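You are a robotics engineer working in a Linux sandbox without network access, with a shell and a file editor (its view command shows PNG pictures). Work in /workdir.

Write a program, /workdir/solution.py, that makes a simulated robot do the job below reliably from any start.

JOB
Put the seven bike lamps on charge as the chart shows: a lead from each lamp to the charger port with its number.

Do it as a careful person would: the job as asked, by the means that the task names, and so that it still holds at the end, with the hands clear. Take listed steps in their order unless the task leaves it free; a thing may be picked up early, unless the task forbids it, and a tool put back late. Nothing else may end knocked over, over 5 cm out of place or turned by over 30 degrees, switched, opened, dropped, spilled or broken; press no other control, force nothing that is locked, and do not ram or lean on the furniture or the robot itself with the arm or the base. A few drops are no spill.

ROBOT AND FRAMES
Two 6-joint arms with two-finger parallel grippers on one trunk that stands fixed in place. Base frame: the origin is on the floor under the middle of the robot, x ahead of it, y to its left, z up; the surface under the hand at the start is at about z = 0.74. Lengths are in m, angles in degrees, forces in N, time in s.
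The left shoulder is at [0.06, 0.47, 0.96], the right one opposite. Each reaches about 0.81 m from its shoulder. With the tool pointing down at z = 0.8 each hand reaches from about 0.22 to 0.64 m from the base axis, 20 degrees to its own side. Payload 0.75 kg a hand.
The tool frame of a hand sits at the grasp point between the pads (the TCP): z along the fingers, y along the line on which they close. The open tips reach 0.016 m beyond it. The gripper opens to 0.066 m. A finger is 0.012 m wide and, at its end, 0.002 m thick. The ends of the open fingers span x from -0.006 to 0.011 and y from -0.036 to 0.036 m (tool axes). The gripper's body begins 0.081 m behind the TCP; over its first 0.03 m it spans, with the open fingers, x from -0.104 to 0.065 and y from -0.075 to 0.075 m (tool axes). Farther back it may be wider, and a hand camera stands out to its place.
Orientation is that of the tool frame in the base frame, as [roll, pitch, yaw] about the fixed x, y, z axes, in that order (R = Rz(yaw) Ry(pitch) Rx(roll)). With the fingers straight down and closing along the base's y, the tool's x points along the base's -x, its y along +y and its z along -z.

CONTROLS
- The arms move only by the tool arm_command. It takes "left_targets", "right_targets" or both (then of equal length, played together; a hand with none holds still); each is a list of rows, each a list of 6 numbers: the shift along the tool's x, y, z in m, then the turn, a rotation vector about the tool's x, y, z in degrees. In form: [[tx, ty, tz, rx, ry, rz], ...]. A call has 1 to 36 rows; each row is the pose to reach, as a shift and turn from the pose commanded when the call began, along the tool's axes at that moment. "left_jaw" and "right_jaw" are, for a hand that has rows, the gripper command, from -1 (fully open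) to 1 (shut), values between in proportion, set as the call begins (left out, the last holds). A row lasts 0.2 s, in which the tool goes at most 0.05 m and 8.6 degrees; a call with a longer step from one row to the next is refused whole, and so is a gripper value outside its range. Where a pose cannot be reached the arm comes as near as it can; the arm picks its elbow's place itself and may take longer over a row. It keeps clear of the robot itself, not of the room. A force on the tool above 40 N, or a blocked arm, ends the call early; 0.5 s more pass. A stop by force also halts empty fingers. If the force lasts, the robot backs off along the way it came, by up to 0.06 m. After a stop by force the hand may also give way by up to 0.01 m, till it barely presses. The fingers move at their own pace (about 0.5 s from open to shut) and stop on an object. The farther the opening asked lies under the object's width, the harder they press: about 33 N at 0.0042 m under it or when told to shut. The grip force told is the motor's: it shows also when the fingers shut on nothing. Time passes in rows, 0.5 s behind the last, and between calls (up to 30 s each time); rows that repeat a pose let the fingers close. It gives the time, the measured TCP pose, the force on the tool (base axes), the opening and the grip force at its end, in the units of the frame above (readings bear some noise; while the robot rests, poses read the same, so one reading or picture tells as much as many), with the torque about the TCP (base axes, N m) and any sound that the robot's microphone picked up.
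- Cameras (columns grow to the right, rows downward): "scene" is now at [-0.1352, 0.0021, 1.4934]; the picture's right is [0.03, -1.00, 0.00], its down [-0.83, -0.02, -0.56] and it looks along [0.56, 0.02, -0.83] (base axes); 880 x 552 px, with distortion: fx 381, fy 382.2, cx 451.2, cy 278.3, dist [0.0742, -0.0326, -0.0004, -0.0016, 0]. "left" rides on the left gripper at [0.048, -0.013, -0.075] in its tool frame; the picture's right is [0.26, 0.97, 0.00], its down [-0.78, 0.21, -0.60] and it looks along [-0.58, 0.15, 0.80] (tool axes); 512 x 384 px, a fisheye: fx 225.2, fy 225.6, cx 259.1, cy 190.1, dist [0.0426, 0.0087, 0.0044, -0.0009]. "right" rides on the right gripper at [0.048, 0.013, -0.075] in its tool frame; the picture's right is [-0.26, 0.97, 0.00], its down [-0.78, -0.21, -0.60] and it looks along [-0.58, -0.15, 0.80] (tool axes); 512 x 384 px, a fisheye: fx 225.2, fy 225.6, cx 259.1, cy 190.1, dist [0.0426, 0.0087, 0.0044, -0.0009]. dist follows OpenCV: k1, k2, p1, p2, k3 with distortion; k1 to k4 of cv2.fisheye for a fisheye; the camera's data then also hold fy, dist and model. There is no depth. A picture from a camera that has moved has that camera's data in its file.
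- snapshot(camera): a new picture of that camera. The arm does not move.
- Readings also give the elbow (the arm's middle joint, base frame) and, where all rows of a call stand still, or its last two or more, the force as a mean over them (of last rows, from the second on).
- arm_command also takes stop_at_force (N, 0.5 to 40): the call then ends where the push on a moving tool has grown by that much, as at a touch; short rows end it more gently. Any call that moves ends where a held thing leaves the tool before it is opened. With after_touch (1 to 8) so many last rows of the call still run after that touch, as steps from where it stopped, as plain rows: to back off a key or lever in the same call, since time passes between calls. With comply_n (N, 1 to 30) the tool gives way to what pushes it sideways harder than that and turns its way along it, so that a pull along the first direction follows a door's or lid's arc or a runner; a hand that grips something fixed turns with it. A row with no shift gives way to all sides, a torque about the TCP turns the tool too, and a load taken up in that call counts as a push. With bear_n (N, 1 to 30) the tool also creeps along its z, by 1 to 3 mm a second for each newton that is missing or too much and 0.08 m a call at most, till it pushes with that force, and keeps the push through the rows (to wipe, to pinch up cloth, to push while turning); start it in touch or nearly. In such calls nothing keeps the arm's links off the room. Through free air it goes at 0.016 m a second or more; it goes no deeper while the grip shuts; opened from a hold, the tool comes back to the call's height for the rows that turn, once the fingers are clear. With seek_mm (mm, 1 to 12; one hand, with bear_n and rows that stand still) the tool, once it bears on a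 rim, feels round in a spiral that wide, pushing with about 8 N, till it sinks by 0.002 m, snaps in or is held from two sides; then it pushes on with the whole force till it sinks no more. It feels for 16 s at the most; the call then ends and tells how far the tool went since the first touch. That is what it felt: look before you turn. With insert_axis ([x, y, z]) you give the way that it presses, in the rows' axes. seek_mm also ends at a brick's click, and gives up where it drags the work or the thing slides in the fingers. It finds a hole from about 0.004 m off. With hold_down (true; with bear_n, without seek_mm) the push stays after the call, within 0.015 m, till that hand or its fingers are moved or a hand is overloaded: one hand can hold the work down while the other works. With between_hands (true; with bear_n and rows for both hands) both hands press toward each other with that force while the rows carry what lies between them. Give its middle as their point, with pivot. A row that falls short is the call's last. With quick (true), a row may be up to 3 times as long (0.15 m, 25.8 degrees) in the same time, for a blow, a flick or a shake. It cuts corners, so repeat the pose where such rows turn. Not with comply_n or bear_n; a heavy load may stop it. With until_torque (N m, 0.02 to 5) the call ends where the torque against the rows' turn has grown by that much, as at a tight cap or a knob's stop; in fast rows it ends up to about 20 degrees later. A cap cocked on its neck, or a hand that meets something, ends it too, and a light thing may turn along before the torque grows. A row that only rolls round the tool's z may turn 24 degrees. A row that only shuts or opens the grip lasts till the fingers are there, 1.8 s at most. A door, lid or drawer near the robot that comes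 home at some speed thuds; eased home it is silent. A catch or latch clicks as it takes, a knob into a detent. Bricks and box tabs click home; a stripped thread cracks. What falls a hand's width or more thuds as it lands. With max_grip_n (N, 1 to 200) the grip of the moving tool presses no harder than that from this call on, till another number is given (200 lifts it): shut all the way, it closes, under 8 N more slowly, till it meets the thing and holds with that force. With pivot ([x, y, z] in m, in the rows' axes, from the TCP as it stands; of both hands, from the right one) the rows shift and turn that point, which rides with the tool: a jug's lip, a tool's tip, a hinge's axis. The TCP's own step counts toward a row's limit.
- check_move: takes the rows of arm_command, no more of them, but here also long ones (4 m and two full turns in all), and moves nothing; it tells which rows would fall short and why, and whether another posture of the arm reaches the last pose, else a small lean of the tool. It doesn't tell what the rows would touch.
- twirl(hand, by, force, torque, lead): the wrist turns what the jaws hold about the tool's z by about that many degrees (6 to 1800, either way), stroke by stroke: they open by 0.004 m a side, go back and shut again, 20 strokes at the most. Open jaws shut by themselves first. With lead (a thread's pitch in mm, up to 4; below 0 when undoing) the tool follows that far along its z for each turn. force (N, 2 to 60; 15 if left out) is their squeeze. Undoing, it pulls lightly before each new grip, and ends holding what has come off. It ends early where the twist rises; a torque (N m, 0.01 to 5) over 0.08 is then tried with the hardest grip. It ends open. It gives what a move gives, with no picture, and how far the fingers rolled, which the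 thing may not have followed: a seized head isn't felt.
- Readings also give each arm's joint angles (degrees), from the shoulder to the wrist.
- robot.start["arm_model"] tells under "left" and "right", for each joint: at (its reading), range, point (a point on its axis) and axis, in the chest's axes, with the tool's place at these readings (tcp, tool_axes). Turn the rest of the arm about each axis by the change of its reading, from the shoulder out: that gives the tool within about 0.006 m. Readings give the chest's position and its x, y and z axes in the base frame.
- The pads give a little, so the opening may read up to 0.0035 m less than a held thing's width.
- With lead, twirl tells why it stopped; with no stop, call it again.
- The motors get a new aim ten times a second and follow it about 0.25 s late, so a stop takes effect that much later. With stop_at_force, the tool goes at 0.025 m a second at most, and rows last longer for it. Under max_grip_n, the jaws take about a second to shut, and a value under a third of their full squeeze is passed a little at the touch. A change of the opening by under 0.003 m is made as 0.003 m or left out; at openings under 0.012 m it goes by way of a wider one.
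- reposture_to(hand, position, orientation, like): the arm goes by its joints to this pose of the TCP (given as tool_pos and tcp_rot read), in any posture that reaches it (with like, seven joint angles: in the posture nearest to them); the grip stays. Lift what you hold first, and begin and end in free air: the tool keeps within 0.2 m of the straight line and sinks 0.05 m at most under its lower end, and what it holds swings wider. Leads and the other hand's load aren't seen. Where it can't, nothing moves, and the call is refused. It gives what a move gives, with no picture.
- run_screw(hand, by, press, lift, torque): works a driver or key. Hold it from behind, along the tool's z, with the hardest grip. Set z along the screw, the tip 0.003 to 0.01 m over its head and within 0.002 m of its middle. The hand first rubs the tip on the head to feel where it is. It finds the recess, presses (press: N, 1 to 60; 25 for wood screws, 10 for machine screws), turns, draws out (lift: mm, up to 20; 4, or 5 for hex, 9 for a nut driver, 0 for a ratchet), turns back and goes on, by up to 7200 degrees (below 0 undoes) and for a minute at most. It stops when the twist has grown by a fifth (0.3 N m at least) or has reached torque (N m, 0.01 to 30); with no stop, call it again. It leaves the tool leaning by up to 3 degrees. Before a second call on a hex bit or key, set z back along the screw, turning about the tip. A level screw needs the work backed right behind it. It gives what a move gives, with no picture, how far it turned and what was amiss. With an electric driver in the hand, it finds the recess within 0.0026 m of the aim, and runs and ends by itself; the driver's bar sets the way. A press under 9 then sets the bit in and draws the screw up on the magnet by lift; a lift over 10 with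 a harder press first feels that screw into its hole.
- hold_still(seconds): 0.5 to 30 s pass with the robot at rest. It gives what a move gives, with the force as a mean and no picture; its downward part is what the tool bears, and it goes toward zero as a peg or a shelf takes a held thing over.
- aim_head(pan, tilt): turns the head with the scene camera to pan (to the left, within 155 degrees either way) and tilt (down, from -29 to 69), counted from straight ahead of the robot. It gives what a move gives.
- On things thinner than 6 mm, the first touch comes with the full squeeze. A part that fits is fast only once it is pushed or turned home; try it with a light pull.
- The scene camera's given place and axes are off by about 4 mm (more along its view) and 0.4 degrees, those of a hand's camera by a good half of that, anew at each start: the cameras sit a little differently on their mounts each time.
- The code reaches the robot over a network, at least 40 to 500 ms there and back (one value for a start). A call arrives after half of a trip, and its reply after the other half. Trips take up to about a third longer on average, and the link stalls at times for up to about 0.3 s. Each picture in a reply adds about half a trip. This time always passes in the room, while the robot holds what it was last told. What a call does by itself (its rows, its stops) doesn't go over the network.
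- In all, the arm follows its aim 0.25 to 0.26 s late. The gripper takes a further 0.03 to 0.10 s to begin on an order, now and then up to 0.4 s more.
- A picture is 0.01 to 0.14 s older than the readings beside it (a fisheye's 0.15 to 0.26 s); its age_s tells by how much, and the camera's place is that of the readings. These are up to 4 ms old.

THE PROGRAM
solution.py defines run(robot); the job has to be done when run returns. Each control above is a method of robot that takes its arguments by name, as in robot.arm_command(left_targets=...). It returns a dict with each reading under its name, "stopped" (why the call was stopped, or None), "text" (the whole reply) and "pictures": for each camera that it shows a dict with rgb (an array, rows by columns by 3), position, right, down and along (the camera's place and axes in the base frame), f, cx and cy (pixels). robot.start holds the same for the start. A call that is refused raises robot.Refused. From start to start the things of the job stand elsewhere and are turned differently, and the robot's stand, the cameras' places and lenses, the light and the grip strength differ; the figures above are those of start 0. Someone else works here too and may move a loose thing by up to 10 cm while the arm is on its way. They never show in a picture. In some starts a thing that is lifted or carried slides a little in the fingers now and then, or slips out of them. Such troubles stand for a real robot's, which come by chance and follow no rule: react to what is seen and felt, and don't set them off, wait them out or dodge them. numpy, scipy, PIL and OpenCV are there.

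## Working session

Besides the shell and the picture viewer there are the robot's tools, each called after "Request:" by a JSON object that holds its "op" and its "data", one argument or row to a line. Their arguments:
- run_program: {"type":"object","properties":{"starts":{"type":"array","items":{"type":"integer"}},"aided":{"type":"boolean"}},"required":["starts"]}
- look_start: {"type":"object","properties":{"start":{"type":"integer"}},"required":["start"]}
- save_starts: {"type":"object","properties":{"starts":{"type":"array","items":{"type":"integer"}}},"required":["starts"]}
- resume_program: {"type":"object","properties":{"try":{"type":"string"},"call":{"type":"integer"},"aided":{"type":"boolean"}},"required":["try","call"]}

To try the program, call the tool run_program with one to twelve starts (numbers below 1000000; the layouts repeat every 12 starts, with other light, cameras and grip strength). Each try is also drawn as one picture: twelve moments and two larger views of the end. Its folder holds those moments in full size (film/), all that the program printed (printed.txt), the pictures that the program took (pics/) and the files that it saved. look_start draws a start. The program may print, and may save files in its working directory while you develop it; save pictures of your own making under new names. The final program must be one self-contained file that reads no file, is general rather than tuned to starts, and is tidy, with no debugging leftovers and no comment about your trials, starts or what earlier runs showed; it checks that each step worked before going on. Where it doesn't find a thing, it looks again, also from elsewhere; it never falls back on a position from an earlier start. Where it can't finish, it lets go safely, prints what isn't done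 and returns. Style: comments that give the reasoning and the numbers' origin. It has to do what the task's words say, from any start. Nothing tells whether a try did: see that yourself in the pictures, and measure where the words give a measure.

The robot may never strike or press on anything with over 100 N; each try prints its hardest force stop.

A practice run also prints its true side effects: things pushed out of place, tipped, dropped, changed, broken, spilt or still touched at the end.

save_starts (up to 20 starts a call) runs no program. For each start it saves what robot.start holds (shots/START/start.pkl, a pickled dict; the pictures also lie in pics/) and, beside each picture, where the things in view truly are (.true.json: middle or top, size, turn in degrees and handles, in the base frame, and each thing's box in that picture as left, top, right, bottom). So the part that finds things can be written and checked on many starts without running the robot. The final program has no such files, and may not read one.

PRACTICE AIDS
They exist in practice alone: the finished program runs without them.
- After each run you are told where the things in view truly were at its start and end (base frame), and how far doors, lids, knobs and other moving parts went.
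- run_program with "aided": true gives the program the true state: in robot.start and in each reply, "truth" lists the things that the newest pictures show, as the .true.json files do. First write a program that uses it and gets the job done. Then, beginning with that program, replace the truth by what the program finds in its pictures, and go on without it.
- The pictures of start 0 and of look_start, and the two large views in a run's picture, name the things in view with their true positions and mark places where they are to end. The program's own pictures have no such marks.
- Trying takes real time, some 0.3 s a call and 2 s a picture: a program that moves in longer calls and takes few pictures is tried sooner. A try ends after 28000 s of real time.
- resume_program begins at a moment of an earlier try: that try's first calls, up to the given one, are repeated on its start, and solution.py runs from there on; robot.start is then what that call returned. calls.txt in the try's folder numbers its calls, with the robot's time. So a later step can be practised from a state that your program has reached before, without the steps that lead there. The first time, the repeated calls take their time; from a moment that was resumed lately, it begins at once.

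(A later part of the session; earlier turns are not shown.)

```bash
cd /workdir; cp /tmp/e.py comments17.py; rm /tmp/ed.py; cp src_pre/*.py src/; python comments17.py && sh build.sh; cat src/8_job.py
```

```text
# ---------------------------------------------------------------- the job
class GiveUp(Exception):
    """A step cannot be done as things lie."""

class Interrupted(Exception):
    """A plug has come out again, so the plan has to be made anew."""

HOIST = 0.47
SPREAD = 0.055
SWINGS = (0, 35, -35, 70, -70)
PATIENCE = 2800
Grip = collections.namedtuple('Grip', 'toe opening lean backward')
Sitting = collections.namedtuple('Sitting', 'out middle')

def grip_pose(p, heading, grip):
    """The tool's pose with the fingers' heels level with the underside of a plug whose middle is over `p`."""
    R = attitude(wrap(heading + 180 * grip.backward), grip.lean)
    toe = p + heading_vector(heading) * grip.toe
    return np.r_[(toe - R @ TOE)[:2], p[2] - (R @ HEEL)[2]], R

def tip_of(plug, held):
    return held[0] + held[1] @ plug.kind.tip

def on_table(place):
    return np.array([place[0], place[1], TABLE])

def cheapest(spots, otherwise, *further):
    """The best of (cost, place) `spots` when the `further` costs of a place are added, which are slow to reckon."""
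    best = np.inf, otherwise
    for cost, place in sorted(spots, key=lambda spot: spot[0]):
        for more in further:
            cost += more(place) if cost < best[0] else 0
        if cost < best[0]:
            best = cost, place
    log('spot', '%.1f' % best[0], best[1] * [1e3, 1e3, 1])  #DEV
    return best[1]

def landing(plug, place):
    """For a hoisted lead laid down with this plug at `place`: where its other plug comes to lie, and the point for it to hang from."""
    side = -1 if plug is plug.lead.plugs[0] else 1
    return place * [1, 1, 0] + [-0.005, side * SPREAD, 0], np.array([place[0] + 0.025, place[1] + side * plug.lead.aside, TABLE + HOIST])

def tail_of(R, heading):
    """The point (tool axes) from which the cable hangs down, for a plug gripped at this heading with the tool's attitude R."""
    return R.T @ heading_vector(heading) * -0.045

class Job:
    def __init__(self, robot):
        self.robot = robot
        self.hands = left, right = Hand(robot, 'left'), Hand(robot, 'right')
        self.leads, self.ports, self.refuted, self.beneath = [], None, [], {}
        X, Y = np.meshgrid(np.arange(0.2, 0.6, 2 * MM), np.arange(-0.5, 0.62, 2 * MM), indexing='ij')
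        self.floor, self.busy = np.stack([X, Y, np.full_like(X, TABLE + 2 * MM)], -1), np.full(X.shape, 0.08, np.float32)

    # ---- looking
    def plugs(self):
        return [plug for lead in self.leads for plug in lead.plugs]

    def seated(self):
        return [plug for plug in self.plugs() if plug.seated]

    def loose_leads(self):
        return [lead for lead in self.leads if not lead.ends_in()]

    def seat(self, socket):
        """The pose of a plug's middle when it is home."""
        return self.station.world(MARKS[socket] - [BODY / 2 + 0.5 * MM, 0, 0]), self.station.R

    def use(self, hand):
        for other in self.hands:
            if other is not hand:
                other.park()
        return hand

    def look(self, hand, skip=(), least=1):
        return hand.look(self.station, [plug.socket for plug in self.seated()] + list(skip), least)

    def find_station(self):
        for hand in self.hands:
            hand.park()
        for tilt in (None, 48, 62):
            if tilt:
                self.robot.aim_head(pan=0, tilt=tilt)
            self.station, score = find_station(Camera(self.robot.snapshot(camera='scene')['pictures']['scene']))
            log('station', self.station.origin * 1000, self.station.heading, score)  #DEV
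            if score > 6:
                self.numbers = Numbers(self.station)
                return
        raise GiveUp('the charger and the lamps were not found')

    def calibrate(self, hand):
        """Learn this arm's errors from close views of the charger's and the lamps' marks."""
        self.use(hand)
        hand.model.see_fingers(Camera(self.robot.start['pictures'][hand.side]), self.robot.start[hand.side + '_finger_gap'])
        views = [(-0.05, 0.11, 0.115, -10, 40), (-0.055, 0.02, 0.085, -10, 42), (-0.03, 0.25, 0.13, 0, 12), (-0.07, 0.07, 0.12, -15, 38)]
        marks = 0
        for number, (x, y, z, heading, lean) in enumerate(views + views):
            hand.move((self.station.world([x, hand.sign * y, z]), attitude(self.station.heading + hand.sign * heading, lean)), gap=OPEN)
            self.numbers.see(self.look(hand, least=2 if marks else 9))
            marks += len(hand.marks)
            log('calibrate', hand.side, len(hand.marks))  #DEV
            if number >= 2 and marks >= 28:
                return
        raise GiveUp(f'the {hand.side} hand could not make out the charger')

    def from_above(self, x, y, height):
        """A picture with the table's point (x, y) in the band that the fingers leave open."""
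        def views(hand):
            for lean, aside in itertools.product((0, 6, 12, 18), np.arange(0, 0.3, 0.03)):
                R = attitude(-15 * hand.sign, lean)
                eye = np.array([x - (height + 0.075) * np.tan(np.radians(6.5 + lean)), y + hand.sign * aside, TABLE + height + 0.075])
                pose = eye - R @ hand.model.mount_p, R
                yield hand.strain(*pose) + lean / 10 + aside / 0.04 + 2.5 * hand.parked, hand, pose
        _, hand, pose = min((view for hand in self.hands for view in views(hand)), key=lambda view: view[0])
        self.use(hand).move(pose, gap=OPEN)
        return self.look(hand)

    def look_down(self, x, y, height=0.19):
        """A picture from above, and the loose plugs in it."""
        camera = self.from_above(x, y, height)
        self.numbers.see(camera)
        near = np.linalg.norm((self.floor - camera.p)[..., :2], axis=-1) < height + 0.075
        self.busy = np.where(near & (camera.sample(self.floor, camera.clear) > 0.99), camera.sample(self.floor, clutter(camera)), self.busy)
        free = copy.copy(camera)
        for plug in self.seated():
            free.clear = free.clear * (1 - cover(camera, plug.kind.solids[:1], *self.seat(plug.socket), 1))
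        found = find_plugs(free, self.station)
        log('view', '%.3f %.3f' % (x, y), ' '.join('%s(%.0f,%.0f,%.0f)%.2f' % (k.name[0] + k.name[-1], p[0] * 1e3, p[1] * 1e3, p[2], c) for k, p, c in found if c > 0.6))  #DEV
        return free, found

    def sweep(self):
        """Viewpoints that between them show all of the table in front of the station."""
        x, y = self.station.origin[:2]
        return [(x - back, y + side * aside, height) for back, height, asides in ((0.15, 0.19, (0.07, 0.21, 0.35)), (0.07, 0.13, (0.05, 0.15, 0.25, 0.35)), (0.24, 0.19, (0.1, 0.3)))
                for side in (1, -1) for aside in asides]

    def survey(self):
        found = []
        for hand, asides in zip(self.hands[::-1], ((-0.29, -0.19, -0.06), (0.33, 0.21, 0.07))):
            self.calibrate(hand)
            for aside in asides:
                found += self.look_down(*self.station.world([-0.085, aside, 0])[:2])[1]
        for view in self.sweep():
            if pair_up(distinct(found))[1]:
                break
            found += self.look_down(*view)[1]
        self.leads = pair_up(distinct(found))[0]
        for height in (0.15, 0.19):
            for lamp in self.numbers.read()[1]:
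                self.look_down(*self.station.world(LAMPS[lamp] - [0.06, 0, 0])[:2], height)
        self.ports, doubtful = self.numbers.read()
        log('ports', self.ports + 1, 'leads', [(p.kind.name, p.place[:2] * 1000) for p in self.plugs()])  #DEV
        if doubtful:
            raise GiveUp("the lamps' numbers could not be read")

    def locate(self, plug, everywhere=False):
        """Find a plug afresh, with all those of its kind that it could be taken for. Gives whether it was found."""
        self.heed_pops()
        loose = [other for other in self.plugs() if not other.seated]
        x, y = min(plug.place[0], self.station.origin[0] - 0.06), plug.place[1]
        views = [(x, y, 0.19), (x - 0.07, y, 0.19), (x, y + 0.09, 0.14), (x, y - 0.09, 0.14)]
        if everywhere:
            views += sorted(self.sweep(), key=lambda view: np.hypot(view[0] - x, view[1] - y))
        found, cameras = [], []
        for number, view in enumerate(views):
            camera, more = self.look_down(*view)
            if plug.adrift and plug.kind.on_edge:
                more += [sighting(camera, plug.kind, one.place, True) for one in distinct(more) if one.kind.white == plug.kind.white]
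            found, cameras = found + more, cameras + [camera]
            matched = identify(loose, found, cameras, self.refuted)
            now = matched[plug].place if plug in matched else plug.place
            wanted = [other for other in loose if other.kind is plug.kind and min(distance(other.place, now), distance(other.place, plug.place)) < 0.17]
            if distance(now, plug.place) > 0.12 and not all(other in matched for other in wanted):
                del matched[plug]
            credits = {other: matched[other].credit if other in matched else 0 for other in wanted}
            if min(credits.values()) > (0.68 if number < 1 else 0.6) or (number >= 3 and credits[plug] > 0.55):
                break
        for other, (_, place, credit) in matched.items():
            if other is plug or (credit > (0.55 if other in wanted else 0.68) and (in_view(cameras, other) or apart(place, other.place) < 0.12)):
                if apart(place, other.place) > 0.006: log('   moved', other.kind.name, other.place * [1e3, 1e3, 1], place * [1e3, 1e3, 1], '%.2f' % credit)  #DEV
                other.place, other.adrift = place, 0.04 if other.adrift and credit < 0.68 else 0
        if plug not in matched: log('   NOT FOUND', plug.kind.name, plug.place * [1e3, 1e3, 1])  #DEV
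        return plug in matched

    # ---- taking hold
    def blocked(self, p, R, opening):
        """Whether the gripper, coming down to this pose, would meet the station or a plug that is in it."""
        corners = [np.vstack([a, (a[:, None] + a[None]).reshape(-1, 3) / 2]) for a in finger_solids(opening)]
        x, y, z = self.station.local(p + np.vstack(corners + [CASING]) @ R.T).T
        hit = (x > -3 * MM) & (z < 0.085)
        for plug in self.seated():
            hit |= (x > -0.042) & (np.abs(y - MARKS[plug.socket, 1]) < 0.011) & (z < MARKS[plug.socket, 2] + 0.008)
        return hit.any()

    def holding(self, socket, lean):
        """About the tool's pose when it holds a plug home in this socket."""
        p, _ = self.seat(socket)
        return grip_pose(p - 5 * MM * UP, self.station.heading, Grip(7 * MM, 0, lean, False))

    def hand_for(self, socket):
        return min(self.hands, key=lambda hand: min(hand.strain(*self.holding(socket, lean)) for lean in (14, 20, 26)))

    def lean_for(self, hand, kind, place, socket):
        """The cost and the lean of the best grip that serves both to take a plug from `place` and to put it in."""
        def cost(lean):
            opening = kind.width + 9 * MM
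            p, R = grip_pose(on_table(place), place[2], Grip(5 * MM, opening, lean, False))
            total = ((lean - 16) / 9) ** 2 + 0.6 * hand.strain(p, R) + hand.strain(*self.holding(socket, lean))
            return total if np.isinf(total) or not self.blocked(p, R, opening) else np.inf
        return min((cost(lean), lean) for lean in range(12, 29, 2))

    def hover(self, hand, plug, grip):
        """Look at a plug from just over it. Gives the picture, or None if the plug is no longer there."""
        p, R = grip_pose(on_table(plug.place), plug.place[2], grip)
        back = R[:, 0] * [1, 1, 0]
        self.use(hand).move((p + 0.085 * UP + 0.025 * back, R), (p + 0.03 * UP + 0.004 * back, R), gap=plug.kind.width + 14 * MM)
        camera = self.look(hand)
        place, match = max((fit_lying(camera, plug.kind, plug.place, (s * MM, s * MM, 2 * s), 9) for s in (1.5, 3.5)), key=lambda fit: fit[1])
        x = np.r_[place, 0, 0]
        if match < 0.65:
            tilted, better = fit_resting(camera, plug.kind, plug.place)
            x, match = (tilted, better) if better > max(match + 0.08, 0.62) else (x, match)
        log('hover', hand.side, plug.kind.name, grip, 'match %.2f' % match, (x[:3] - plug.place) * [1e3, 1e3, 1], 'at', x[:3] * [1e3, 1e3, 1], x[3:], hand.marks)  #DEV
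        if match > 0.5:
            plug.place, plug.pitch = x[:3], x[3]
            return camera
        self.refute(plug)
        self.rise(hand)

    def refute(self, plug):
        """The plug is not where it seemed to be: it may be anywhere now, and what looks like it there counts for less."""
        self.refuted.append((plug.kind, plug.place))
        plug.adrift = 0.1

    def clearest(self, camera, plug, grips):
        """Of `grips` (best first) the one whose fingers come down clear of cables, and how much is still in their way."""
        p, R = lying(plug.kind, plug.place)
        others = clutter(camera, cover(camera, plug.kind.solids + [plug.kind.nose, drum((-29, 5), (-42, 9))], p, R, 3))
        def in_the_way(grip):
            along = grip.toe + np.arange(-1, 15) * MM * (1 if grip.backward else -1)
            across = np.arange(2 * MM, grip.opening / 2 + 3.5 * MM, MM)
            spots = np.array(list(itertools.product(along, np.r_[across, -across], (2 * MM, 6 * MM)))) - [0, 0, plug.kind.height / 2]
            if self.blocked(*grip_pose(on_table(plug.place), plug.place[2], grip), grip.opening):
                return np.inf
            return camera.sample((p + spots @ R.T)[None], others).sum() / (2 if grip.toe > -0.02 else 1)
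        amounts = np.array([in_the_way(grip) for grip in grips])
        best = np.argmin(np.maximum(amounts, 3) + 0.4 * np.arange(len(grips)))
        log('   clear', amounts, grips[best])  #DEV
        return grips[best], amounts[best]

    def inspect(self, hand, plug, lean):
        """From just over a plug, the clearest grip by which to plug it in and how much is in its way; no grip if the plug is not there."""
        toe = 8 * MM - 0.025 * np.tan(np.radians(max(19 - lean, 0)))
        grips = [Grip(toe - back * MM, plug.kind.width + more * MM, lean, False) for back in (0, 3, 6) for more in (14, 9, 5)]
        camera = self.hover(hand, plug, grips[0])
        return (None, np.inf) if camera is None else self.clearest(camera, plug, grips)

    def take(self, hand, plug, grip):
        """Grip a plug. Gives its pose in tool axes, or None, with the hand raised again, if the fingers missed it."""
        kind = plug.kind
        p, R = grip_pose(on_table(plug.place), plug.place[2], grip)
        for aside in (0, 8 * MM, 16 * MM):
            opening, down = min(grip.opening + 2 * aside, OPEN), p + aside * np.sign(R[0, 1]) * R[:, 1]
            hand.move((down + 0.014 * UP, R), gap=opening, step=0.01)
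            hand.move((down - 3 * MM * UP, R), step=0.005, free=False)
            if not (hand.fell_short and p[0] < 0.3):
                break
        hand.grip(0.0, lift=np.clip((hand.reply[hand.side + '_wrist_force'][2] - 12) * 0.2, 0, 2.5) * MM)
< truncated lines 269-598 >
... if sitting else self.seat(plug.socket)[0] - 4 * MM * self.station.inward) - lower * UP
        p, R = grip_pose(middle - UP * (plug.kind.height / 2 + 1.5 * MM), self.station.heading, grip)
        hand.snapped = False
        hand.move((p + 0.014 * UP, R), gap=plug.kind.width + 10.5 * MM, step=0.01)
        hand.move((p, R), step=0.004, free=False)
        hand.grip(0.0)
        p, R = hand.pose()
        log('  regrip gap %.1f' % (hand.gap() * 1000), R.T @ (middle - p) * 1000)  #DEV
        return R.T @ (middle - p) * [1, 0, 1], R.T @ self.station.R

    def finish(self, hand, plug, grip):
        """From just over a plug left in its socket: see that it is home, else grip it afresh, free of any cant, and push."""
        lower = 0
        for pushes in range(4):
            camera = self.look(hand, skip=[plug.socket])
            sitting = self.sitting(camera, plug)
            if sitting:
                plug.seated = sitting.out < (2.5 if hand.snapped else 1.8 if plug.snapped else 1 if pushes else -np.inf) * MM
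            elif self.empty(camera, plug.socket):
                break
            else:
                plug.seated = plug.snapped and (hand.snapped or pushes > 0)
            if plug.seated:
                break
            held = self.regrip(hand, plug, grip, sitting, lower)
            if hand.gap() < plug.kind.height - 2 * MM:
                lower += 6 * MM
            elif not hand.snapped:
                if pushes < 3 and not lower:
                    self.push_home(hand, plug, held)
                if lower or pushes == 3 or not (hand.snapped or self.sticks(hand, plug, held)):
                    self.withdraw(hand, plug, held)
                    self.back_out(hand, plug, grip)
                    return
            self.release(hand, plug)
            if lower > (12 * MM if sitting else 0):
                break
        self.rise(hand)

    def over_socket(self, plug):
        """Bring a hand just over a plug that was put in. Gives the hand and the grip for it."""
        hand = self.use(self.hand_for(plug.socket))
        lean = min((14, 20, 26), key=lambda lean: hand.strain(*self.holding(plug.socket, lean)))
        p, R = self.holding(plug.socket, lean)
        hand.move((p + 0.09 * UP, R), (p + 0.04 * UP, R), gap=plug.kind.width + 7 * MM)
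        hand.snapped = False
        return hand, Grip(7 * MM, plug.kind.width + 7 * MM, lean, False)

    def revisit(self, plug):
        plug.seated, plug.adrift = False, 0.1
        hand, grip = self.over_socket(plug)
        self.finish(hand, plug, grip)

    def back_out(self, hand, plug, grip):
        plug.seated = plug.snapped = False
        plug.place, plug.adrift = np.r_[hand.pose()[0][:2], self.station.heading], 0.1
        self.lay_down(hand, plug, grip, whole=not plug.partner.seated)

    def may_restart(self, lead):
        """Whether a lead that is half in can be lifted off again: not if a later one lies on it, unless nothing else helps."""
        on_top = all(other.layer <= lead.layer for other in self.leads if other.ends_in() and other.white == lead.white)
        return lead.ends_in() == 1 and lead.restarts < 2 + lead.setbacks // 4 and (on_top or lead.setbacks > 1)

    def restart(self, lead):
        """Take the seated end of a lead out again and lay all of it out afresh. Hanging, it loses any twist,
        and a seated plug can be gripped with no other cable near."""
        log('RESTART', lead.plugs[0].kind.name)  #DEV
        lead.restarts += 1
        plug = next(plug for plug in lead.plugs if plug.seated)
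        hand, grip = self.over_socket(plug)
        held = self.regrip(hand, plug, grip, self.sitting(self.look(hand, skip=[plug.socket]), plug))
        if hand.gap() > plug.kind.height - 2 * MM and self.withdraw(hand, plug, held):
            self.back_out(hand, plug, grip)
        else:
            self.release(hand, plug)
            self.revisit(plug)

    def find(self, plug):
        """Gives the plug if it is found, else its loose other end, by which it can be drawn out from where it hides."""
        if self.locate(plug, everywhere=plug.partner.seated):
            return plug
        plug.adrift = 0.2
        if not plug.partner.seated and self.locate(plug.partner, everywhere=True):
            return plug.partner
        raise GiveUp(f'a {plug.kind.name} plug was not found again')

    def late(self):
        return max(hand.reply['time'] for hand in self.hands) > PATIENCE

    def span(self, lead):
        return [self.seat(plug.socket)[0][1] for plug in lead.plugs]

    def make_room(self, lead):
        """Move aside the loose leads that this one would come to lie on."""
        face = self.station.origin[0]
        for other in sorted(self.loose_leads(), key=lambda other: -other.white - other.places()[0][1]):
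            waits = other.white and not lead.white
            span = [y for black in self.leads if not black.white for y in self.span(black)] if waits else self.span(lead)
            if other is lead or max(covered(point, span, face) for point in strands(other.places(), 0.08)) < 0.008:
                continue
            y = np.mean(other.places(), 0)[1]
            stray = waits and y > min(span) + 0.08
            wish = max(span) + 0.135 if stray else max(span) + 0.06 if y > np.mean(span) else min(span) - 0.06
            log('ROOM', other.plugs[0].kind.name, 'stray' if stray else '', wish, [place * [1e3, 1e3, 1] for place in other.places()])  #DEV
            for _ in range(3):
                if self.shift(self.find(other.plugs[0]), True, wish):
                    break

    def hemmed_in(self, plug):
        hand = self.hand_for(plug.socket)
        return self.inspect(hand, plug, self.lean_for(hand, plug.kind, plug.place, plug.socket)[1])[1] > 15

    def lay_ready(self, lead):
        """Lay a loose lead out afresh if it lies where its plugs cannot be taken for their sockets, or a white one with its ends crossed.
        Then draw back the plug that is to go in second if the cable would swing it under a seated one."""
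        wide, end = lead.plugs
        for _ in range(3):
            hidden = any(self.find(plug) is not plug for plug in lead.plugs if plug is wide or plug.adrift > 0.04)
            awkward = max(self.lean_for(self.hand_for(plug.socket), plug.kind, plug.place, plug.socket)[0] for plug in lead.plugs) > 12
            spread = heading_vector((wide.place[2] + end.place[2]) / 2 + 90)[:2] @ (wide.place - end.place)[:2]
            crossed = lead.white and spread < 0.005
            log('ready?', wide.kind.name, [place * [1e3, 1e3, 1] for place in lead.places()], hidden, awkward, crossed)  #DEV
            if not (hidden or awkward or crossed or lead in self.beneath and self.hemmed_in(self.first_end(lead).partner)):
                break
            if lead in self.beneath and not hidden:
                lead.aside = np.clip(lead.aside + 0.6 * (SPREAD - spread), 0.04, 0.075)
            self.shift(wide, True)
        first = self.first_end(lead)
        second, way = first.partner, self.seat(first.socket)[0][1] - first.place[1]
        if any(distance(second.place, other.place) < 0.062 and way * (other.place[1] - second.place[1]) > 0 for other in self.seated()):
            log('NUDGE')  #DEV
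            self.shift(second, False)

    def connect(self, plug):
        kind, lead, hand = plug.kind, plug.lead, self.hand_for(plug.socket)
        patience = plug.topples + 2
        for attempt in range(8):
            log('== connect', kind.name, 'socket', plug.socket, 'attempt', attempt, 't', max(h.reply['time'] for h in self.hands), 'real', dev.real())  #DEV
            if dev.real() > LIMIT: raise dev.Stop()  #DEV
            if self.late() or plug.topples > patience or attempt > 4 and self.may_restart(lead):
                break
            whole, found = not plug.partner.seated, self.find(plug)
            cost, lean = self.lean_for(hand, kind, plug.place, plug.socket)
            log('lean', cost, lean)  #DEV
            if cost > 12 or found is not plug:
                self.shift(plug, whole)
                continue
            grip, in_the_way = self.inspect(hand, plug, lean)
            if grip is None:
                continue
            if in_the_way > 15 and (attempt % 3 < 2 or np.isinf(in_the_way)):
                self.shift(plug, whole)
                continue
            held = self.take(hand, plug, grip)
            if held is None:
                plug.misses += 1
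                if plug.misses % 2 == 0:
                    self.shift(plug, whole)
            elif not kind.fits(hand.gap()):
                rolled = kind.on_edge and (kind.on_edge.fits(hand.gap()) or attempt > 0)
                if whole and attempt % 2 == 0 or rolled and self.may_restart(lead):
                    self.let_go(hand, grip.opening)
                    if not whole:
                        raise GiveUp(f'a {kind.name} plug does not lie flat')
                    plug.misses += 2
                    self.shift(plug, whole)
                else:
                    self.lay_down(hand, plug, grip, whole)
            else:
                lead.layer = lead.layer if plug.partner.seated else 1 + max(other.layer for other in self.leads)
                if self.insert(hand, plug, held):
                    self.release(hand, plug)
                    self.finish(hand, plug, grip)
                else:
                    may_stick = hand.gap() < kind.width - 4 * MM and self.miss(hand.pose(), plug, held)[0] < 0.04
                    self.back_out(hand, plug, grip)
                    if may_stick:
                        self.revisit(plug)
            if plug.seated:
                self.robot.snapshot(camera='scene')  #DEV
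                return
        raise GiveUp(f'a {kind.name} plug would not go in')

    def check(self):
        """Look over all the plugs that were put in, and go back to any that does not plainly sit home. Gives whether all stay in."""
        log('CHECK')  #DEV
        for hand in self.hands:
            hand.popped = False
        due = sorted(self.seated(), key=lambda plug: plug.place[1])
        doubtful = []
        while due:
            x, y = due[0].place[:2]
            camera = self.from_above(x - 0.02, y + 0.033, 0.13)
            while due and due[0].place[1] < y + 0.07:
                plug = due.pop(0)
                sitting = self.sitting(camera, plug)
                if not sitting or sitting.out > 2.2 * MM:
                    doubtful.append(plug)
        for plug in doubtful:
            log('DOUBTFUL', plug.kind.name, plug.socket)  #DEV
            self.revisit(plug)
        return all(plug.seated for plug in doubtful) and not any(hand.popped for hand in self.hands)

    def heed_pops(self):
        """A plug that is heard to come out is looked for at once, before it can be taken for another."""
        if any(hand.popped for hand in self.hands) and not self.check():
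            raise Interrupted

    def next_lead(self):
        """Share the lamps out among the leads not yet begun, and give the lead to take now: first those half in, the lowest first,
        then the black ones. One that has met with many setbacks waits for the others."""
        queue = sorted((lead for lead in self.leads if lead.ends_in()), key=lambda lead: lead.layer)
        taken = [lead.plugs[1].socket - 7 for lead in queue]
        for white, lamps in ((False, range(4)), (True, range(4, 7))):
            spans = {lamp: (self.seat(self.ports[lamp])[0][1], self.seat(7 + lamp)[0][1]) for lamp in lamps if lamp not in taken}
            for lead, lamp in plan([lead for lead in self.loose_leads() if lead.white == white], spans, self.station.origin[0]):
                lead.plugs[0].socket, lead.plugs[1].socket = self.ports[lamp], 7 + lamp
                queue.append(lead)
        log('plan', [('bw'[lead.white], round(float(lead.places()[0][1]), 2), int(lead.plugs[0].socket) + 1) for lead in queue if lead.ends_in() < 2])  #DEV
        return min((lead for lead in queue if lead.ends_in() < 2 and lead.setbacks < 12), key=lambda lead: lead.setbacks // 4, default=None)

    def first_end(self, lead):
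        """The end to put in now. A black lead that had to be begun again starts with its flat plug, as the round one may roll as it likes."""
        risks = snags(lead.places(), self.span(lead), lead.white, self.station.origin[0])
        risks[1] += 0.3 + 3 * (lead.restarts and not lead.white)
        return min(lead.plugs, key=lambda plug: np.inf if plug.seated else risks[lead.plugs.index(plug)])

    def advance(self, lead):
        """Put in one more end of this lead. What fails is tried again as things then lie."""
        for step in (self.make_room, self.lay_ready) if not lead.ends_in() else ():
            try:
                step(lead)
            except GiveUp as reason:
                print('Going on, though', reason)
        try:
            self.connect(self.first_end(lead))
        except GiveUp as reason:
            print('Setback:', reason)
            log('SETBACK', reason)  #DEV
            self.refuted = []
            if self.may_restart(lead) and not self.late():
                self.restart(lead)
            lead.setbacks += 1

    def work(self):
        self.find_station()
        self.survey()
        while not self.late():
            with contextlib.suppress(Interrupted):
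                lead = self.next_lead()
                if lead:
                    self.advance(lead)
                elif self.check():
                    return

    def leave(self):
        """Put down whatever a hand still holds, and draw both hands clear."""
        for hand in self.hands:
            if hand.shut:
                p, R = hand.pose()
                clear = np.array([min(p[0], self.station.origin[0] - 0.07), p[1], p[2]])
                if not hand.snapped:
                    hand.move((clear, R), (np.r_[clear[:2], TABLE + 0.018], R), step=0.01, free=False)
                self.let_go(hand, min(hand.gap() + 8 * MM, OPEN))
            hand.park()

    def report(self):
        done = {lead.plugs[0].socket + 1 for lead in self.leads if lead.ends_in() == 2}
        left = [str(number) for number in range(1, 8) if number not in done]
        print(f'Not done: lamp {", ".join(left)} not on charge.' if left else 'All seven lamps are on charge.')

def run(robot):
    robot = dev.begin(robot)  #DEV
    job = Job(robot)
    try:
        job.work()
    except dev.Stop: print('time cap')  #DEV
    except Exception as reason:
        print('Stopped:', reason)
        import traceback; log(traceback.format_exc()); print(traceback.format_exc()[-600:])  #DEV
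    job.leave()
    job.report()
    print('sim', int(max(h.reply['time'] for h in job.hands)), VAR, 'real', dev.real())  #DEV
    log('END', len(job.seated()), 'sim', int(max(h.reply['time'] for h in job.hands)), 'real', dev.real())  #DEV
    robot.snapshot(camera='scene')  #DEV
```

```bash
cd /workdir; sed -n 262,440p src/8_job.py
```

```text
        for aside in (0, 8 * MM, 16 * MM):
            opening, down = min(grip.opening + 2 * aside, OPEN), p + aside * np.sign(R[0, 1]) * R[:, 1]
            hand.move((down + 0.014 * UP, R), gap=opening, step=0.01)
            hand.move((down - 3 * MM * UP, R), step=0.005, free=False)
            if not (hand.fell_short and p[0] < 0.3):
                break
        hand.grip(0.0, lift=np.clip((hand.reply[hand.side + '_wrist_force'][2] - 12) * 0.2, 0, 2.5) * MM)
        hand.snapped = plug.snapped = False
        (at, axes), gap = hand.pose(), hand.gap()
        log('take', 'off', R.T @ (at - p) * 1000, 'dz %.1f' % ((at - p)[2] * 1000), 'gap %.1f' % (gap * 1000))  #DEV
        mistaken = MATE[kind].fits(gap) and grip.toe > -BODY / 2
        if mistaken or not 1.5 * MM < gap < kind.width + 3.5 * MM:
            for _ in range(3 if mistaken else 1):
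                self.refute(plug)
            self.let_go(hand, opening)
            return None
        height = (at + axes @ HEEL)[2] - TABLE
        middle = resting(kind, [*plug.place, plug.pitch, 0])[0]
        held = axes.T @ (middle - at + UP * (height if height < 2 * MM else 0)) * [1, 0, 1]
        lean = np.degrees(np.arctan2(axes[2, 0], axes[2, 2])) % 360 - 180
        plug.partner.adrift = plug.adrift = 0.1
        plug.misses = 0
        self.beneath = {lead: busy for lead, busy in self.beneath.items() if lead is plug.lead}
        return held, attitude(0, lean).T @ turn('z', 180 * grip.backward) @ turn('y', plug.pitch)

    def route(self, hand, plug, goal):
        """The way for a plug just gripped: back from under any cable on its nose, up, and across to behind the pose `goal`."""
        (p, R), (to, R_to) = hand.pose(), goal
        back, high = -heading_vector(plug.place[2]), TABLE + np.clip(0.06 + 0.4 * distance(to, p), 0.09, 0.15)
        return [(p + 0.012 * UP + 0.02 * back, R), (np.r_[(p + 0.025 * back)[:2], high], R), (np.array([to[0] - 0.025, to[1], high]), R_to)]

    def hoist(self, hand, plug, place, goal):
        """Lift a loose lead till all of it hangs free, take it across, and lower it so that its bend falls backward.
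        Gives whether it came along all the way."""
        (p, R), (to, R_to), over = hand.pose(), goal, landing(plug, place)[1]
        tail = tail_of(R, plug.place[2])
        if not self.carry(hand, plug, [(p + 0.012 * UP - 0.02 * heading_vector(plug.place[2]), R)]):
            return False
        top = np.array([np.clip(p[0] - 0.05, 0.29, self.station.origin[0] - 0.12), hand.sign * max(hand.sign * p[1], -0.02), over[2]])
        end = to + R_to @ tail
        down = [np.array([over[0] - 0.13, (over[1] + end[1]) / 2, TABLE + 0.18]), end + [-0.03, 0, 0.07], end + 0.02 * UP]
        for less in (0, 0.02, 0.05, 0.1, 0.16, 0.24):
            legs = hand.easy_way([[top - less * UP], [over - less * UP], [over - max(less, 0.04) * UP] + down], R_to, tail)
            log('HOIST', plug.kind.name, less, bool(legs))  #DEV
            if legs:
                up, across, down = legs
                return all(self.carry(hand, plug, leg, gently=True) for leg in (up, across, across[-1:], down))
        return self.carry(hand, plug, self.route(hand, plug, goal) + [(to + 0.02 * UP, R_to)])

    def carry(self, hand, plug, poses, gently=False):
        """Gives whether the plug came along all the way."""
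        arrived = hand.glide(poses) if gently else hand.move(*poses, step=0.03)
        plug.place = np.r_[hand.pose()[0][:2], plug.place[2]]
        return arrived and hand.gap() > 1.5 * MM

    def rise(self, hand):
        p, R = hand.pose()
        hand.move((np.r_[p[:2], max(p[2], TABLE + 0.10)], R))

    def let_go(self, hand, opening):
        hand.grip(opening)
        p, R = hand.pose()
        hand.move((p - 0.03 * R[:, 2], R), (np.r_[(p - 0.03 * R[:, 2])[:2], max(p[2] + 0.03, TABLE + 0.10)], R))

    def without(self, lead):
        """The map of what lies on the table, less this lead if the table was seen before the lead was laid there."""
        return np.minimum(self.busy, cv2.dilate(self.beneath.get(lead, self.busy), np.ones((21, 21))))

    def crowding(self, moving):
        """Gives the cost of a place for one of the `moving` plugs: for what lies in the fingers' way there, and for its twins and seated plugs near by."""
        busy, others = self.without(moving[0].lead), [plug for plug in self.plugs() if not plug.seated and plug not in moving]
        for plug in moving + others:
            near = np.linalg.norm(self.floor[..., :2] - plug.place[:2], axis=-1) < 0.022
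            busy[near] = 0.4 * busy[near] if plug in moving else 1
        crowd = cv2.blur(busy, (17, 23)) + cv2.blur(busy, (31, 41))
        def cost(plug, place):
            i, j = np.round((place[:2] - self.floor[0, 0, :2]) / (2 * MM)).astype(int).clip(0, np.array(crowd.shape) - 1)
            twins = sum(60 * max(0.07 - distance(place, other.place), 0) for other in others if other.kind is plug.kind)
            return 25 * crowd[i, j] + twins + 30 * max(0.1 - min((distance(place, other.place) for other in self.seated()), default=1), 0)
        return cost

    def awkwardness(self, plug, place):
        """How hard it would be to take a plug for its socket from `place`, where it may well settle a little turned."""
        taker = self.hand_for(plug.socket)
        return sum(0.9 * min(self.lean_for(taker, plug.kind, place + [0.01, 0, swing], plug.socket)[0], 25) for swing in (25, -25))

    def spot_for_plug(self, hand, plug, grip, stretch):
        """A clear place for a plug whose other end stays where it is; `stretch` asks for a far one, which draws a twist out of the cable."""
        crowding, anchor, spots = self.crowding([plug]), plug.partner.place, []
        for x, y in itertools.product(self.station.origin[0] - np.arange(0.08, 0.23, 0.012), np.arange(-0.40, 0.545, 0.012)):
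            step, length = distance((x, y), plug.place), distance((x, y), anchor)
            cost = crowding(plug, np.array([x, y])) + 8 * step + 100 * max(0.03 - step, 0) + 60 * max(length - 0.28, 0) + 40 * stretch * max(0.26 - length, 0)
            taut, away = np.clip((length - 0.24) / 0.1, 0, 1), np.degrees(np.arctan2(y - anchor[1], x - anchor[0]))
            spots += [(cost + abs(swing) / 12 + taut * max(abs(wrap(away - swing)) - 55, 0) / 7, np.array([x, y, swing])) for swing in SWINGS]
        return cheapest(spots, plug.place, lambda place: 0.5 * hand.strain(*grip_pose(on_table(place), place[2], grip)), lambda place: self.awkwardness(plug, place))

    def spot_for_lead(self, hand, plug, grip, wish):
        """A clear place for the held plug of a loose lead: its middle at the y `wish`, or without one where it can best be plugged in from."""
        lead, partner, face = plug.lead, plug.partner, self.station.origin[0]
        crowding, spots = self.crowding([plug, partner]), []
        others = [other for other in self.loose_leads() if other is not lead]
        loops = [self.span(other) for other in self.leads if other.ends_in() == 2]
        for x, y in itertools.product(face - np.array([0.08, 0.10, 0.12]), np.arange(-0.36, 0.55, 0.012)):
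            place = np.array([x, y, 0])
            places = [place if end is plug else landing(plug, place)[0] for end in lead.plugs]
            cost = sum(map(crowding, lead.plugs, places)) + 2 * sum(overlap(places, other) for other in others)
            cost += sum(5 * np.clip(max((covered(there, span, face) for span in loops), default=0) / 0.03 - 1, 0, 1) for there in places)
            if wish is None:
                cost += 4 * distance(place, plug.place) + min(snags(places, self.span(lead), lead.white, face)) \
                    + 30 * sum(max(abs(seat - there[1]) - 0.3, 0) for seat, there in zip(self.span(lead), places))
            else:
                beyond = (np.mean(places, 0)[1] - wish) * np.sign(wish - np.mean(lead.places(), 0)[1])
                cost += max(30 * beyond, -150 * beyond)
            spots += [(cost + abs(swing) / 8, place + [0, 0, swing]) for swing in SWINGS]
        def laying(place):
            return 0.5 * hand.strain(*grip_pose(on_table(place), place[2], grip))
        def reaching(place):
            R = grip_pose(place, place[2], grip)[1]
            return min(10, *(0.5 * hand.strain(*pose) for pose in slanted(landing(plug, place)[1], R, tail_of(R, place[2]))))
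        def taking(place):
            return 0 if wish is not None else self.awkwardness(plug, place) + self.awkwardness(partner, landing(plug, place)[0])
        return cheapest(spots, plug.place, laying, reaching, taking)

    def topple(self, hand, plug):
        """Tip over a flat plug that stands on its edge between the fingers. The finger rises as it pushes, as the plug's side has to."""
        kind, (p, R) = plug.kind, hand.pose()
        plug.topples += 1
        aside, start = R[:, 1] * (-1) ** plug.topples, np.r_[p[:2], TABLE - (R @ HEEL)[2] + kind.width / 2]
        hand.grip(kind.height + 10 * MM)
        hand.move((start, R), step=0.004)
        hand.move(*((start + (across * aside + up * UP) * MM, R) for across, up in ((4, 0), (11, 5.5), (25, 5.5))), step=0.003, free=False)
        log('   tip', plug.topples, (hand.pose()[0] - start) * 1000)  #DEV
        self.rise(hand)

    def lay_down(self, hand, plug, grip, whole, wish=None):
        """Set the held plug down at a free spot, alone or with its `whole` lead; if it snags on the way there, under the hand."""
        kind, partner = plug.kind, plug.partner
        on_edge = kind.on_edge and grip.toe > -BODY / 2 and kind.on_edge.fits(hand.gap())
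        crossed = [other for other in self.loose_leads() if whole and other is not plug.lead and overlap(plug.lead.places(), other)]
        if hand.gap() > 1.5 * MM:
            place = self.spot_for_lead(hand, plug, grip, wish) if whole else self.spot_for_plug(hand, plug, grip, bool(on_edge))
            p, R = grip_pose(on_table(place), place[2], grip)
            if whole:
                self.beneath = {plug.lead: self.without(plug.lead)}
            if self.hoist(hand, plug, place, (p, R)) if whole else self.carry(hand, plug, self.route(hand, plug, (p, R)) + [(p + 0.02 * UP, R)]):
                plug.place, plug.adrift = place, 0.04
                if whole:
                    partner.place, partner.adrift = landing(plug, place)[0], 0.05
            else:
                at, R = hand.pose()
                p = np.array([min(at[0], self.station.origin[0] - 0.07), at[1], p[2]])
                if whole and at[2] > TABLE + HOIST - 0.1:
                    partner.place = plug.place
            if hand.gap() > 1.5 * MM:
                hand.move((p + MM * UP, R), step=0.006, free=False)
        if on_edge and hand.gap() > 1.5 * MM:
            self.topple(hand, plug)
        else:
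            self.let_go(hand, min(max(hand.gap(), kind.height) + 8 * MM, OPEN))
        self.robot.snapshot(camera='scene')  #DEV
        self.refuted = [(kind, place) for kind, place in self.refuted if min(distance(place, end) for end in plug.lead.places()) > 0.04]
        disturbed = [end for other in crossed for end in other.plugs]
        for end in disturbed:
            end.adrift = 0.08
        for end in disturbed:
            if end.adrift > 0.04:
                self.locate(end)

    def shift(self, plug, whole, wish=None):
        """Move a plug that is out of its hand's reach, hemmed in or under a cable: alone, or its `whole` lead by the end that is
        the easier to take. The wide end is better for that, as the other slips more easily from under a lead. Gives whether it was gripped."""
        lead, options = plug.lead, []
        log('-- shift', [end.kind.name for end in (lead.plugs if whole else [plug])], wish, 't', max(h.reply['time'] for h in self.hands))  #DEV
        for end, hand, lean, backward in itertools.product(lead.plugs if whole else [plug], self.hands, (10, 18, 26, 34), (False, True)):
            for toe in (5 * MM, -14 * MM, -35 * MM):
                grip = Grip(toe - 10 * MM * backward, end.kind.width + 9 * MM, lean, backward)
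                p, R = grip_pose(on_table(end.place), end.place[2], grip)
                if not self.blocked(p, R, grip.opening):
                    there = 0 if wish is None else min(hand.strain(*grip_pose(on_table((p[0], wish)), self.station.heading, grip)), 10)
```

```bash
cd /workdir; sed -n 440,602p src/8_job.py
```

```text
                    there = 0 if wish is None else min(hand.strain(*grip_pose(on_table((p[0], wish)), self.station.heading, grip)), 10)
                    unsure = 4 * end.misses + 100 * end.adrift + 3 * (end is lead.plugs[1])
                    options.append((hand.strain(p, R) + there + ((lean - 22) / 12) ** 2 + 6 * backward + (5 * MM - toe) / (8 * MM) + unsure, end, hand, grip))
        cost, plug, hand, grip = min(options, key=lambda option: option[0], default=(np.inf, plug, None, None))
        if np.isinf(cost):
            raise GiveUp(f'a {plug.kind.name} plug lies out of reach')
        goal = np.clip(self.station.origin[1], *sorted(self.span(lead))) if wish is None else wish
        if whole and abs(goal - plug.place[1]) > 0.15:
            self.look_down(self.station.origin[0] - 0.13, goal)
        camera = self.hover(hand, plug, grip)
        if camera is None:
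            return False
        toes = np.roll([5, 11, -1, 16, -14, -24, -35], -plug.misses)
        grips = [grip._replace(toe=(toe - 10 * grip.backward) * MM, opening=plug.kind.width + more * MM) for toe in toes for more in (14, 9, 5)]
        grip, in_the_way = self.clearest(camera, plug, grips)
        if in_the_way > 25 and (self.may_restart(lead) or whole and not plug.partner.misses):
            self.rise(hand)
            if not whole:
                raise GiveUp(f'a {plug.kind.name} plug is hemmed in')
        elif self.take(hand, plug, grip) is not None:
            self.lay_down(hand, plug, grip, whole, wish)
            return True
        plug.misses += 1
        return False

    # ---- plugging in
    def sight(self, hand, plug, held):
        """Where the plug sits in the fingers now, or None if it has left them. Black on black shows nothing new."""
        if hand.gap() < plug.kind.width - 4 * MM:
            return None
        camera = self.look(hand, skip=[plug.socket] if self.miss(hand.pose(), plug, held)[0] < 0.016 else []).placed(*hand.model.mount())
        fit = fit_held(camera, plug.kind, held, [1.2, 0.3, 0.5, 2.5, 0.7])
        for spread, least in (([3, 0.3, 1.5, 7, 1], 0.6), ([6, 0.3, 3, 15, 1], 0.69)):
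            if fit[1] < 0.68:
                wider = fit_held(camera, plug.kind, held, spread)
                fit = wider if wider[1] > (0.5 if fit[1] < 0.35 else max(fit[1] + 0.06, least)) else fit
        held = fit[0] if fit[1] > 0.5 else held
        log('  see', self.miss(hand.pose(), plug, held) * 1000, hand.marks, 't', hand.reply['time'])  #DEV
        return held

    def miss(self, pose, plug, held):
        """From the plug's tip to the socket's mouth, in the station's axes, with the tool at `pose`."""
        return MARKS[plug.socket] - self.station.local(pose[0] + pose[1] @ tip_of(plug, held))

    def facing(self, plug, held, offset, pitch=0, yaw=0):
        """The tool's pose with the plug square to the station, its tip at `offset` (station's axes) from the socket."""
        R = self.station.R @ turn('y', pitch) @ turn('z', yaw) @ held[1].T
        return self.station.world(MARKS[plug.socket] + offset) - R @ tip_of(plug, held), R

    def offer(self, hand, plug, held, aim):
        """Bring the tip from the standoff to `aim`. Gives the plug's pose in the fingers, or None if it has left them."""
        def creep(back, gain):
            miss = self.miss(hand.pose(), plug, held) + aim
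            hand.creep(self.station.R @ np.r_[miss[0] - back, gain * miss[1:]])
        hand.move(self.facing(plug, held, aim + [-0.034, 0, 0.004]), self.facing(plug, held, aim + [-0.022, 0, 0]), step=0.01)
        held = self.sight(hand, plug, held)
        if held is None or np.isinf(hand.strain(*self.facing(plug, held, aim))):
            return None
        hand.move(self.facing(plug, held, aim + [-0.011, 0, 0]), step=0.003)
        creep(4 * MM, 0.8)
        creep(0, 0.6)
        held = self.sight(hand, plug, held)
        if held is not None and np.abs(self.miss(hand.pose(), plug, held) + aim).max() > 1.5 * MM:
            creep(0, 0.8)
            log('   again', self.miss(hand.pose(), plug, held) * 1000)  #DEV
        return held

    def push_home(self, hand, plug, held):
        """Drive the plug in along the socket's axis, wobbling it about its tip so that it cannot jam, harder while it goes on in line."""
        miss = self.miss(hand.pose(), plug, held)
        aside, level = np.clip(-miss[1:], -0.7 * MM, 0.7 * MM)
        up = level
        for force, wobble in ((11, 2), (14, 2), (17, 3), (20, 3), (23, 4), (26, 3)):
            depth = min(-miss[0], plug.kind.tongue + 2 * MM)
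            steps = [(self.facing(plug, held, [depth, aside, up]), force * share) for share in (0.4, 0.7)]
            for share in np.arange(1, 8) / 7:
                pitch, yaw = wobble * np.sin(2 * np.pi * share), 0.75 * wobble * np.cos(2 * np.pi * share)
                steps.append((self.facing(plug, held, [depth + 2.5 * MM * share, aside, up], pitch, yaw), force))
            hand.press(tip_of(plug, held), self.station.inward, steps + [(self.facing(plug, held, [depth + 2.5 * MM, aside, up]), force)])
            miss = self.miss(hand.pose(), plug, held)
            log('  DRIVE', force, 'snap' if hand.snapped else 'no', miss * 1000, hand.reply[hand.side + '_wrist_force'], 'up %.1f' % (up * 1000))  #DEV
            if hand.snapped or (force > 11 and miss[0] > -3 * MM) or np.abs(miss[1:]).max() > 4 * MM:
                break
            up = np.clip(up + 0.8 * (miss[2] + level), -3 * MM, 4 * MM)
        if not hand.reply['stopped']:
            hand.press(tip_of(plug, held), self.station.inward, [(hand.pose(), 0)] * 3)

    def sticks(self, hand, plug, held):
        """Whether a plug that has not snapped home is in far enough to stay when let go."""
        depth, aside, up = -self.miss(hand.pose(), plug, held)
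        return depth > (4 if plug.socket < 7 else 5.5) * MM and abs(aside) < 1.5 * MM and abs(up) < 6 * MM

    def withdraw(self, hand, plug, held):
        """Draw the tip clear of the socket, pulling harder only while it sticks. Gives whether it is out and still held."""
        popped = hand.popped
        for force in (1, 6, 12, 18, 24, 30, 36):
            if self.miss(hand.pose(), plug, held)[0] > 3 * MM:
                break
            p, R = hand.pose()
            hand.press(tip_of(plug, held), -self.station.inward, [((p - k * 8 * MM * self.station.inward, R), k * force) for k in (0.25, 0.5, 0.75, 1, 1)])
            log('  pull', force, self.miss(hand.pose(), plug, held) * 1000)  #DEV
        heard, hand.popped = hand.popped, popped
        return hand.gap() > plug.kind.height - 2 * MM and (heard or self.miss(hand.pose(), plug, held)[0] > 3 * MM)

    def insert(self, hand, plug, held):
        """Carry the held plug to its socket and put it in. Gives whether it sits deep enough to be let go."""
        inward, standoff = self.station.inward, self.facing(plug, held, [-0.045, 0, 0.014])
        if not self.carry(hand, plug, self.route(hand, plug, standoff) + [standoff]):
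            return False
        ways = [(False, 1.2 if plug.kind is ROUND else 1.7, 0.5), (True, 2.3, 0.3), (False, 0.7, 1.2), (True, 1.5, -0.6)]
        for seek, aside, up in [ways[k] for k in (1, 0, 3, 2)] if plug.kind is ROUND else ways:
            held = self.offer(hand, plug, held, np.array([-2, hand.sign * aside, up]) * MM)
            if held is None:
                return False
            t0 = hand.reply['time']  #DEV
            miss = self.miss(hand.bear(inward, 14, seek_mm=3) if seek else hand.bear(inward, 6, rows=9), plug, held)
            log('  SEEK' if seek else '  PROBE', 'snap' if hand.snapped else 'no', miss * 1000, '%.1fs' % (hand.reply['time'] - t0))  #DEV
            if not hand.snapped and abs(miss[1]) < 1.5 * MM and (miss[0] < -2.3 * MM or plug.kind is not ROUND and abs(miss[2]) < 1.9 * MM):
                held = self.sight(hand, plug, held) if seek else held
                if held is None:
                    return False
                self.push_home(hand, plug, held)
            if hand.snapped:
                return True
            held = self.sight(hand, plug, held)
            if held is None:
                return False
            if self.sticks(hand, plug, held):
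                return True
            self.withdraw(hand, plug, held)
        return False

    def sitting(self, camera, plug):
        """How far the plug's farther corner stands out of its socket, and where its middle is; None if the picture does not show it there."""
        def pose(x):
            R = self.station.R @ turn('y', x[3]) @ turn('z', x[4])
            return self.station.world(MARKS[plug.socket] + [0, x[1] * MM, x[2] * MM]) - R[:, 0] * (BODY / 2 + x[0] * MM), R
        fits = [fit_plug(camera, plug.kind, pose, [out, 0, 0, -1, yaw], [1.8, 1, 0.3, 1.5, 2.5], 10) for out, yaw in ((1, 0), (4.5, 0), (3.5, 9), (3.5, -9))]
        x, match = max(fits, key=lambda fit: fit[1] - 0.004 * abs(fit[0][4]))
        log('  sitting', plug.kind.name, plug.socket, 'match %.2f' % match, x)  #DEV
        return Sitting(x[0] * MM + 0.015 * np.radians(max(abs(x[4]) - 2, 0)), pose(x)[0]) if match > 0.5 else None

    def empty(self, camera, socket):
        """Whether the picture shows the socket's bare mouth."""
        marks = dark_marks(camera, self.station, 0.006)
        near = np.linalg.norm(marks[:, :2] - camera.project(self.station.world(MARKS[socket])), axis=1) < 4
        return bool((near & (marks[:, 2] > 0.7 * MARK_SIZE[socket, 0])).any())

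    def release(self, hand, plug):
        """Let go of a plug that is in its socket and lift the fingers straight off it."""
        hand.grip(plug.kind.width + 7 * MM)
        p, R = hand.pose()
        hand.move((p + 0.02 * UP - 0.002 * self.station.inward, R), (p + 0.04 * UP, R), step=0.012)
        plug.place = np.r_[self.seat(plug.socket)[0][:2], self.station.heading]
        plug.snapped |= hand.snapped

    def regrip(self, hand, plug, grip, sitting, lower=0):
        """From just over a plug that is in its socket, grip it as it sits there. Gives its pose in tool axes."""
        middle = (sitting.middle if sitting else self.seat(plug.socket)[0] - 4 * MM * self.station.inward) - lower * UP
        p, R = grip_pose(middle - UP * (plug.kind.height / 2 + 1.5 * MM), self.station.heading, grip)
        hand.snapped = False
        hand.move((p + 0.014 * UP, R), gap=plug.kind.width + 10.5 * MM, step=0.01)
        hand.move((p, R), step=0.004, free=False)
```

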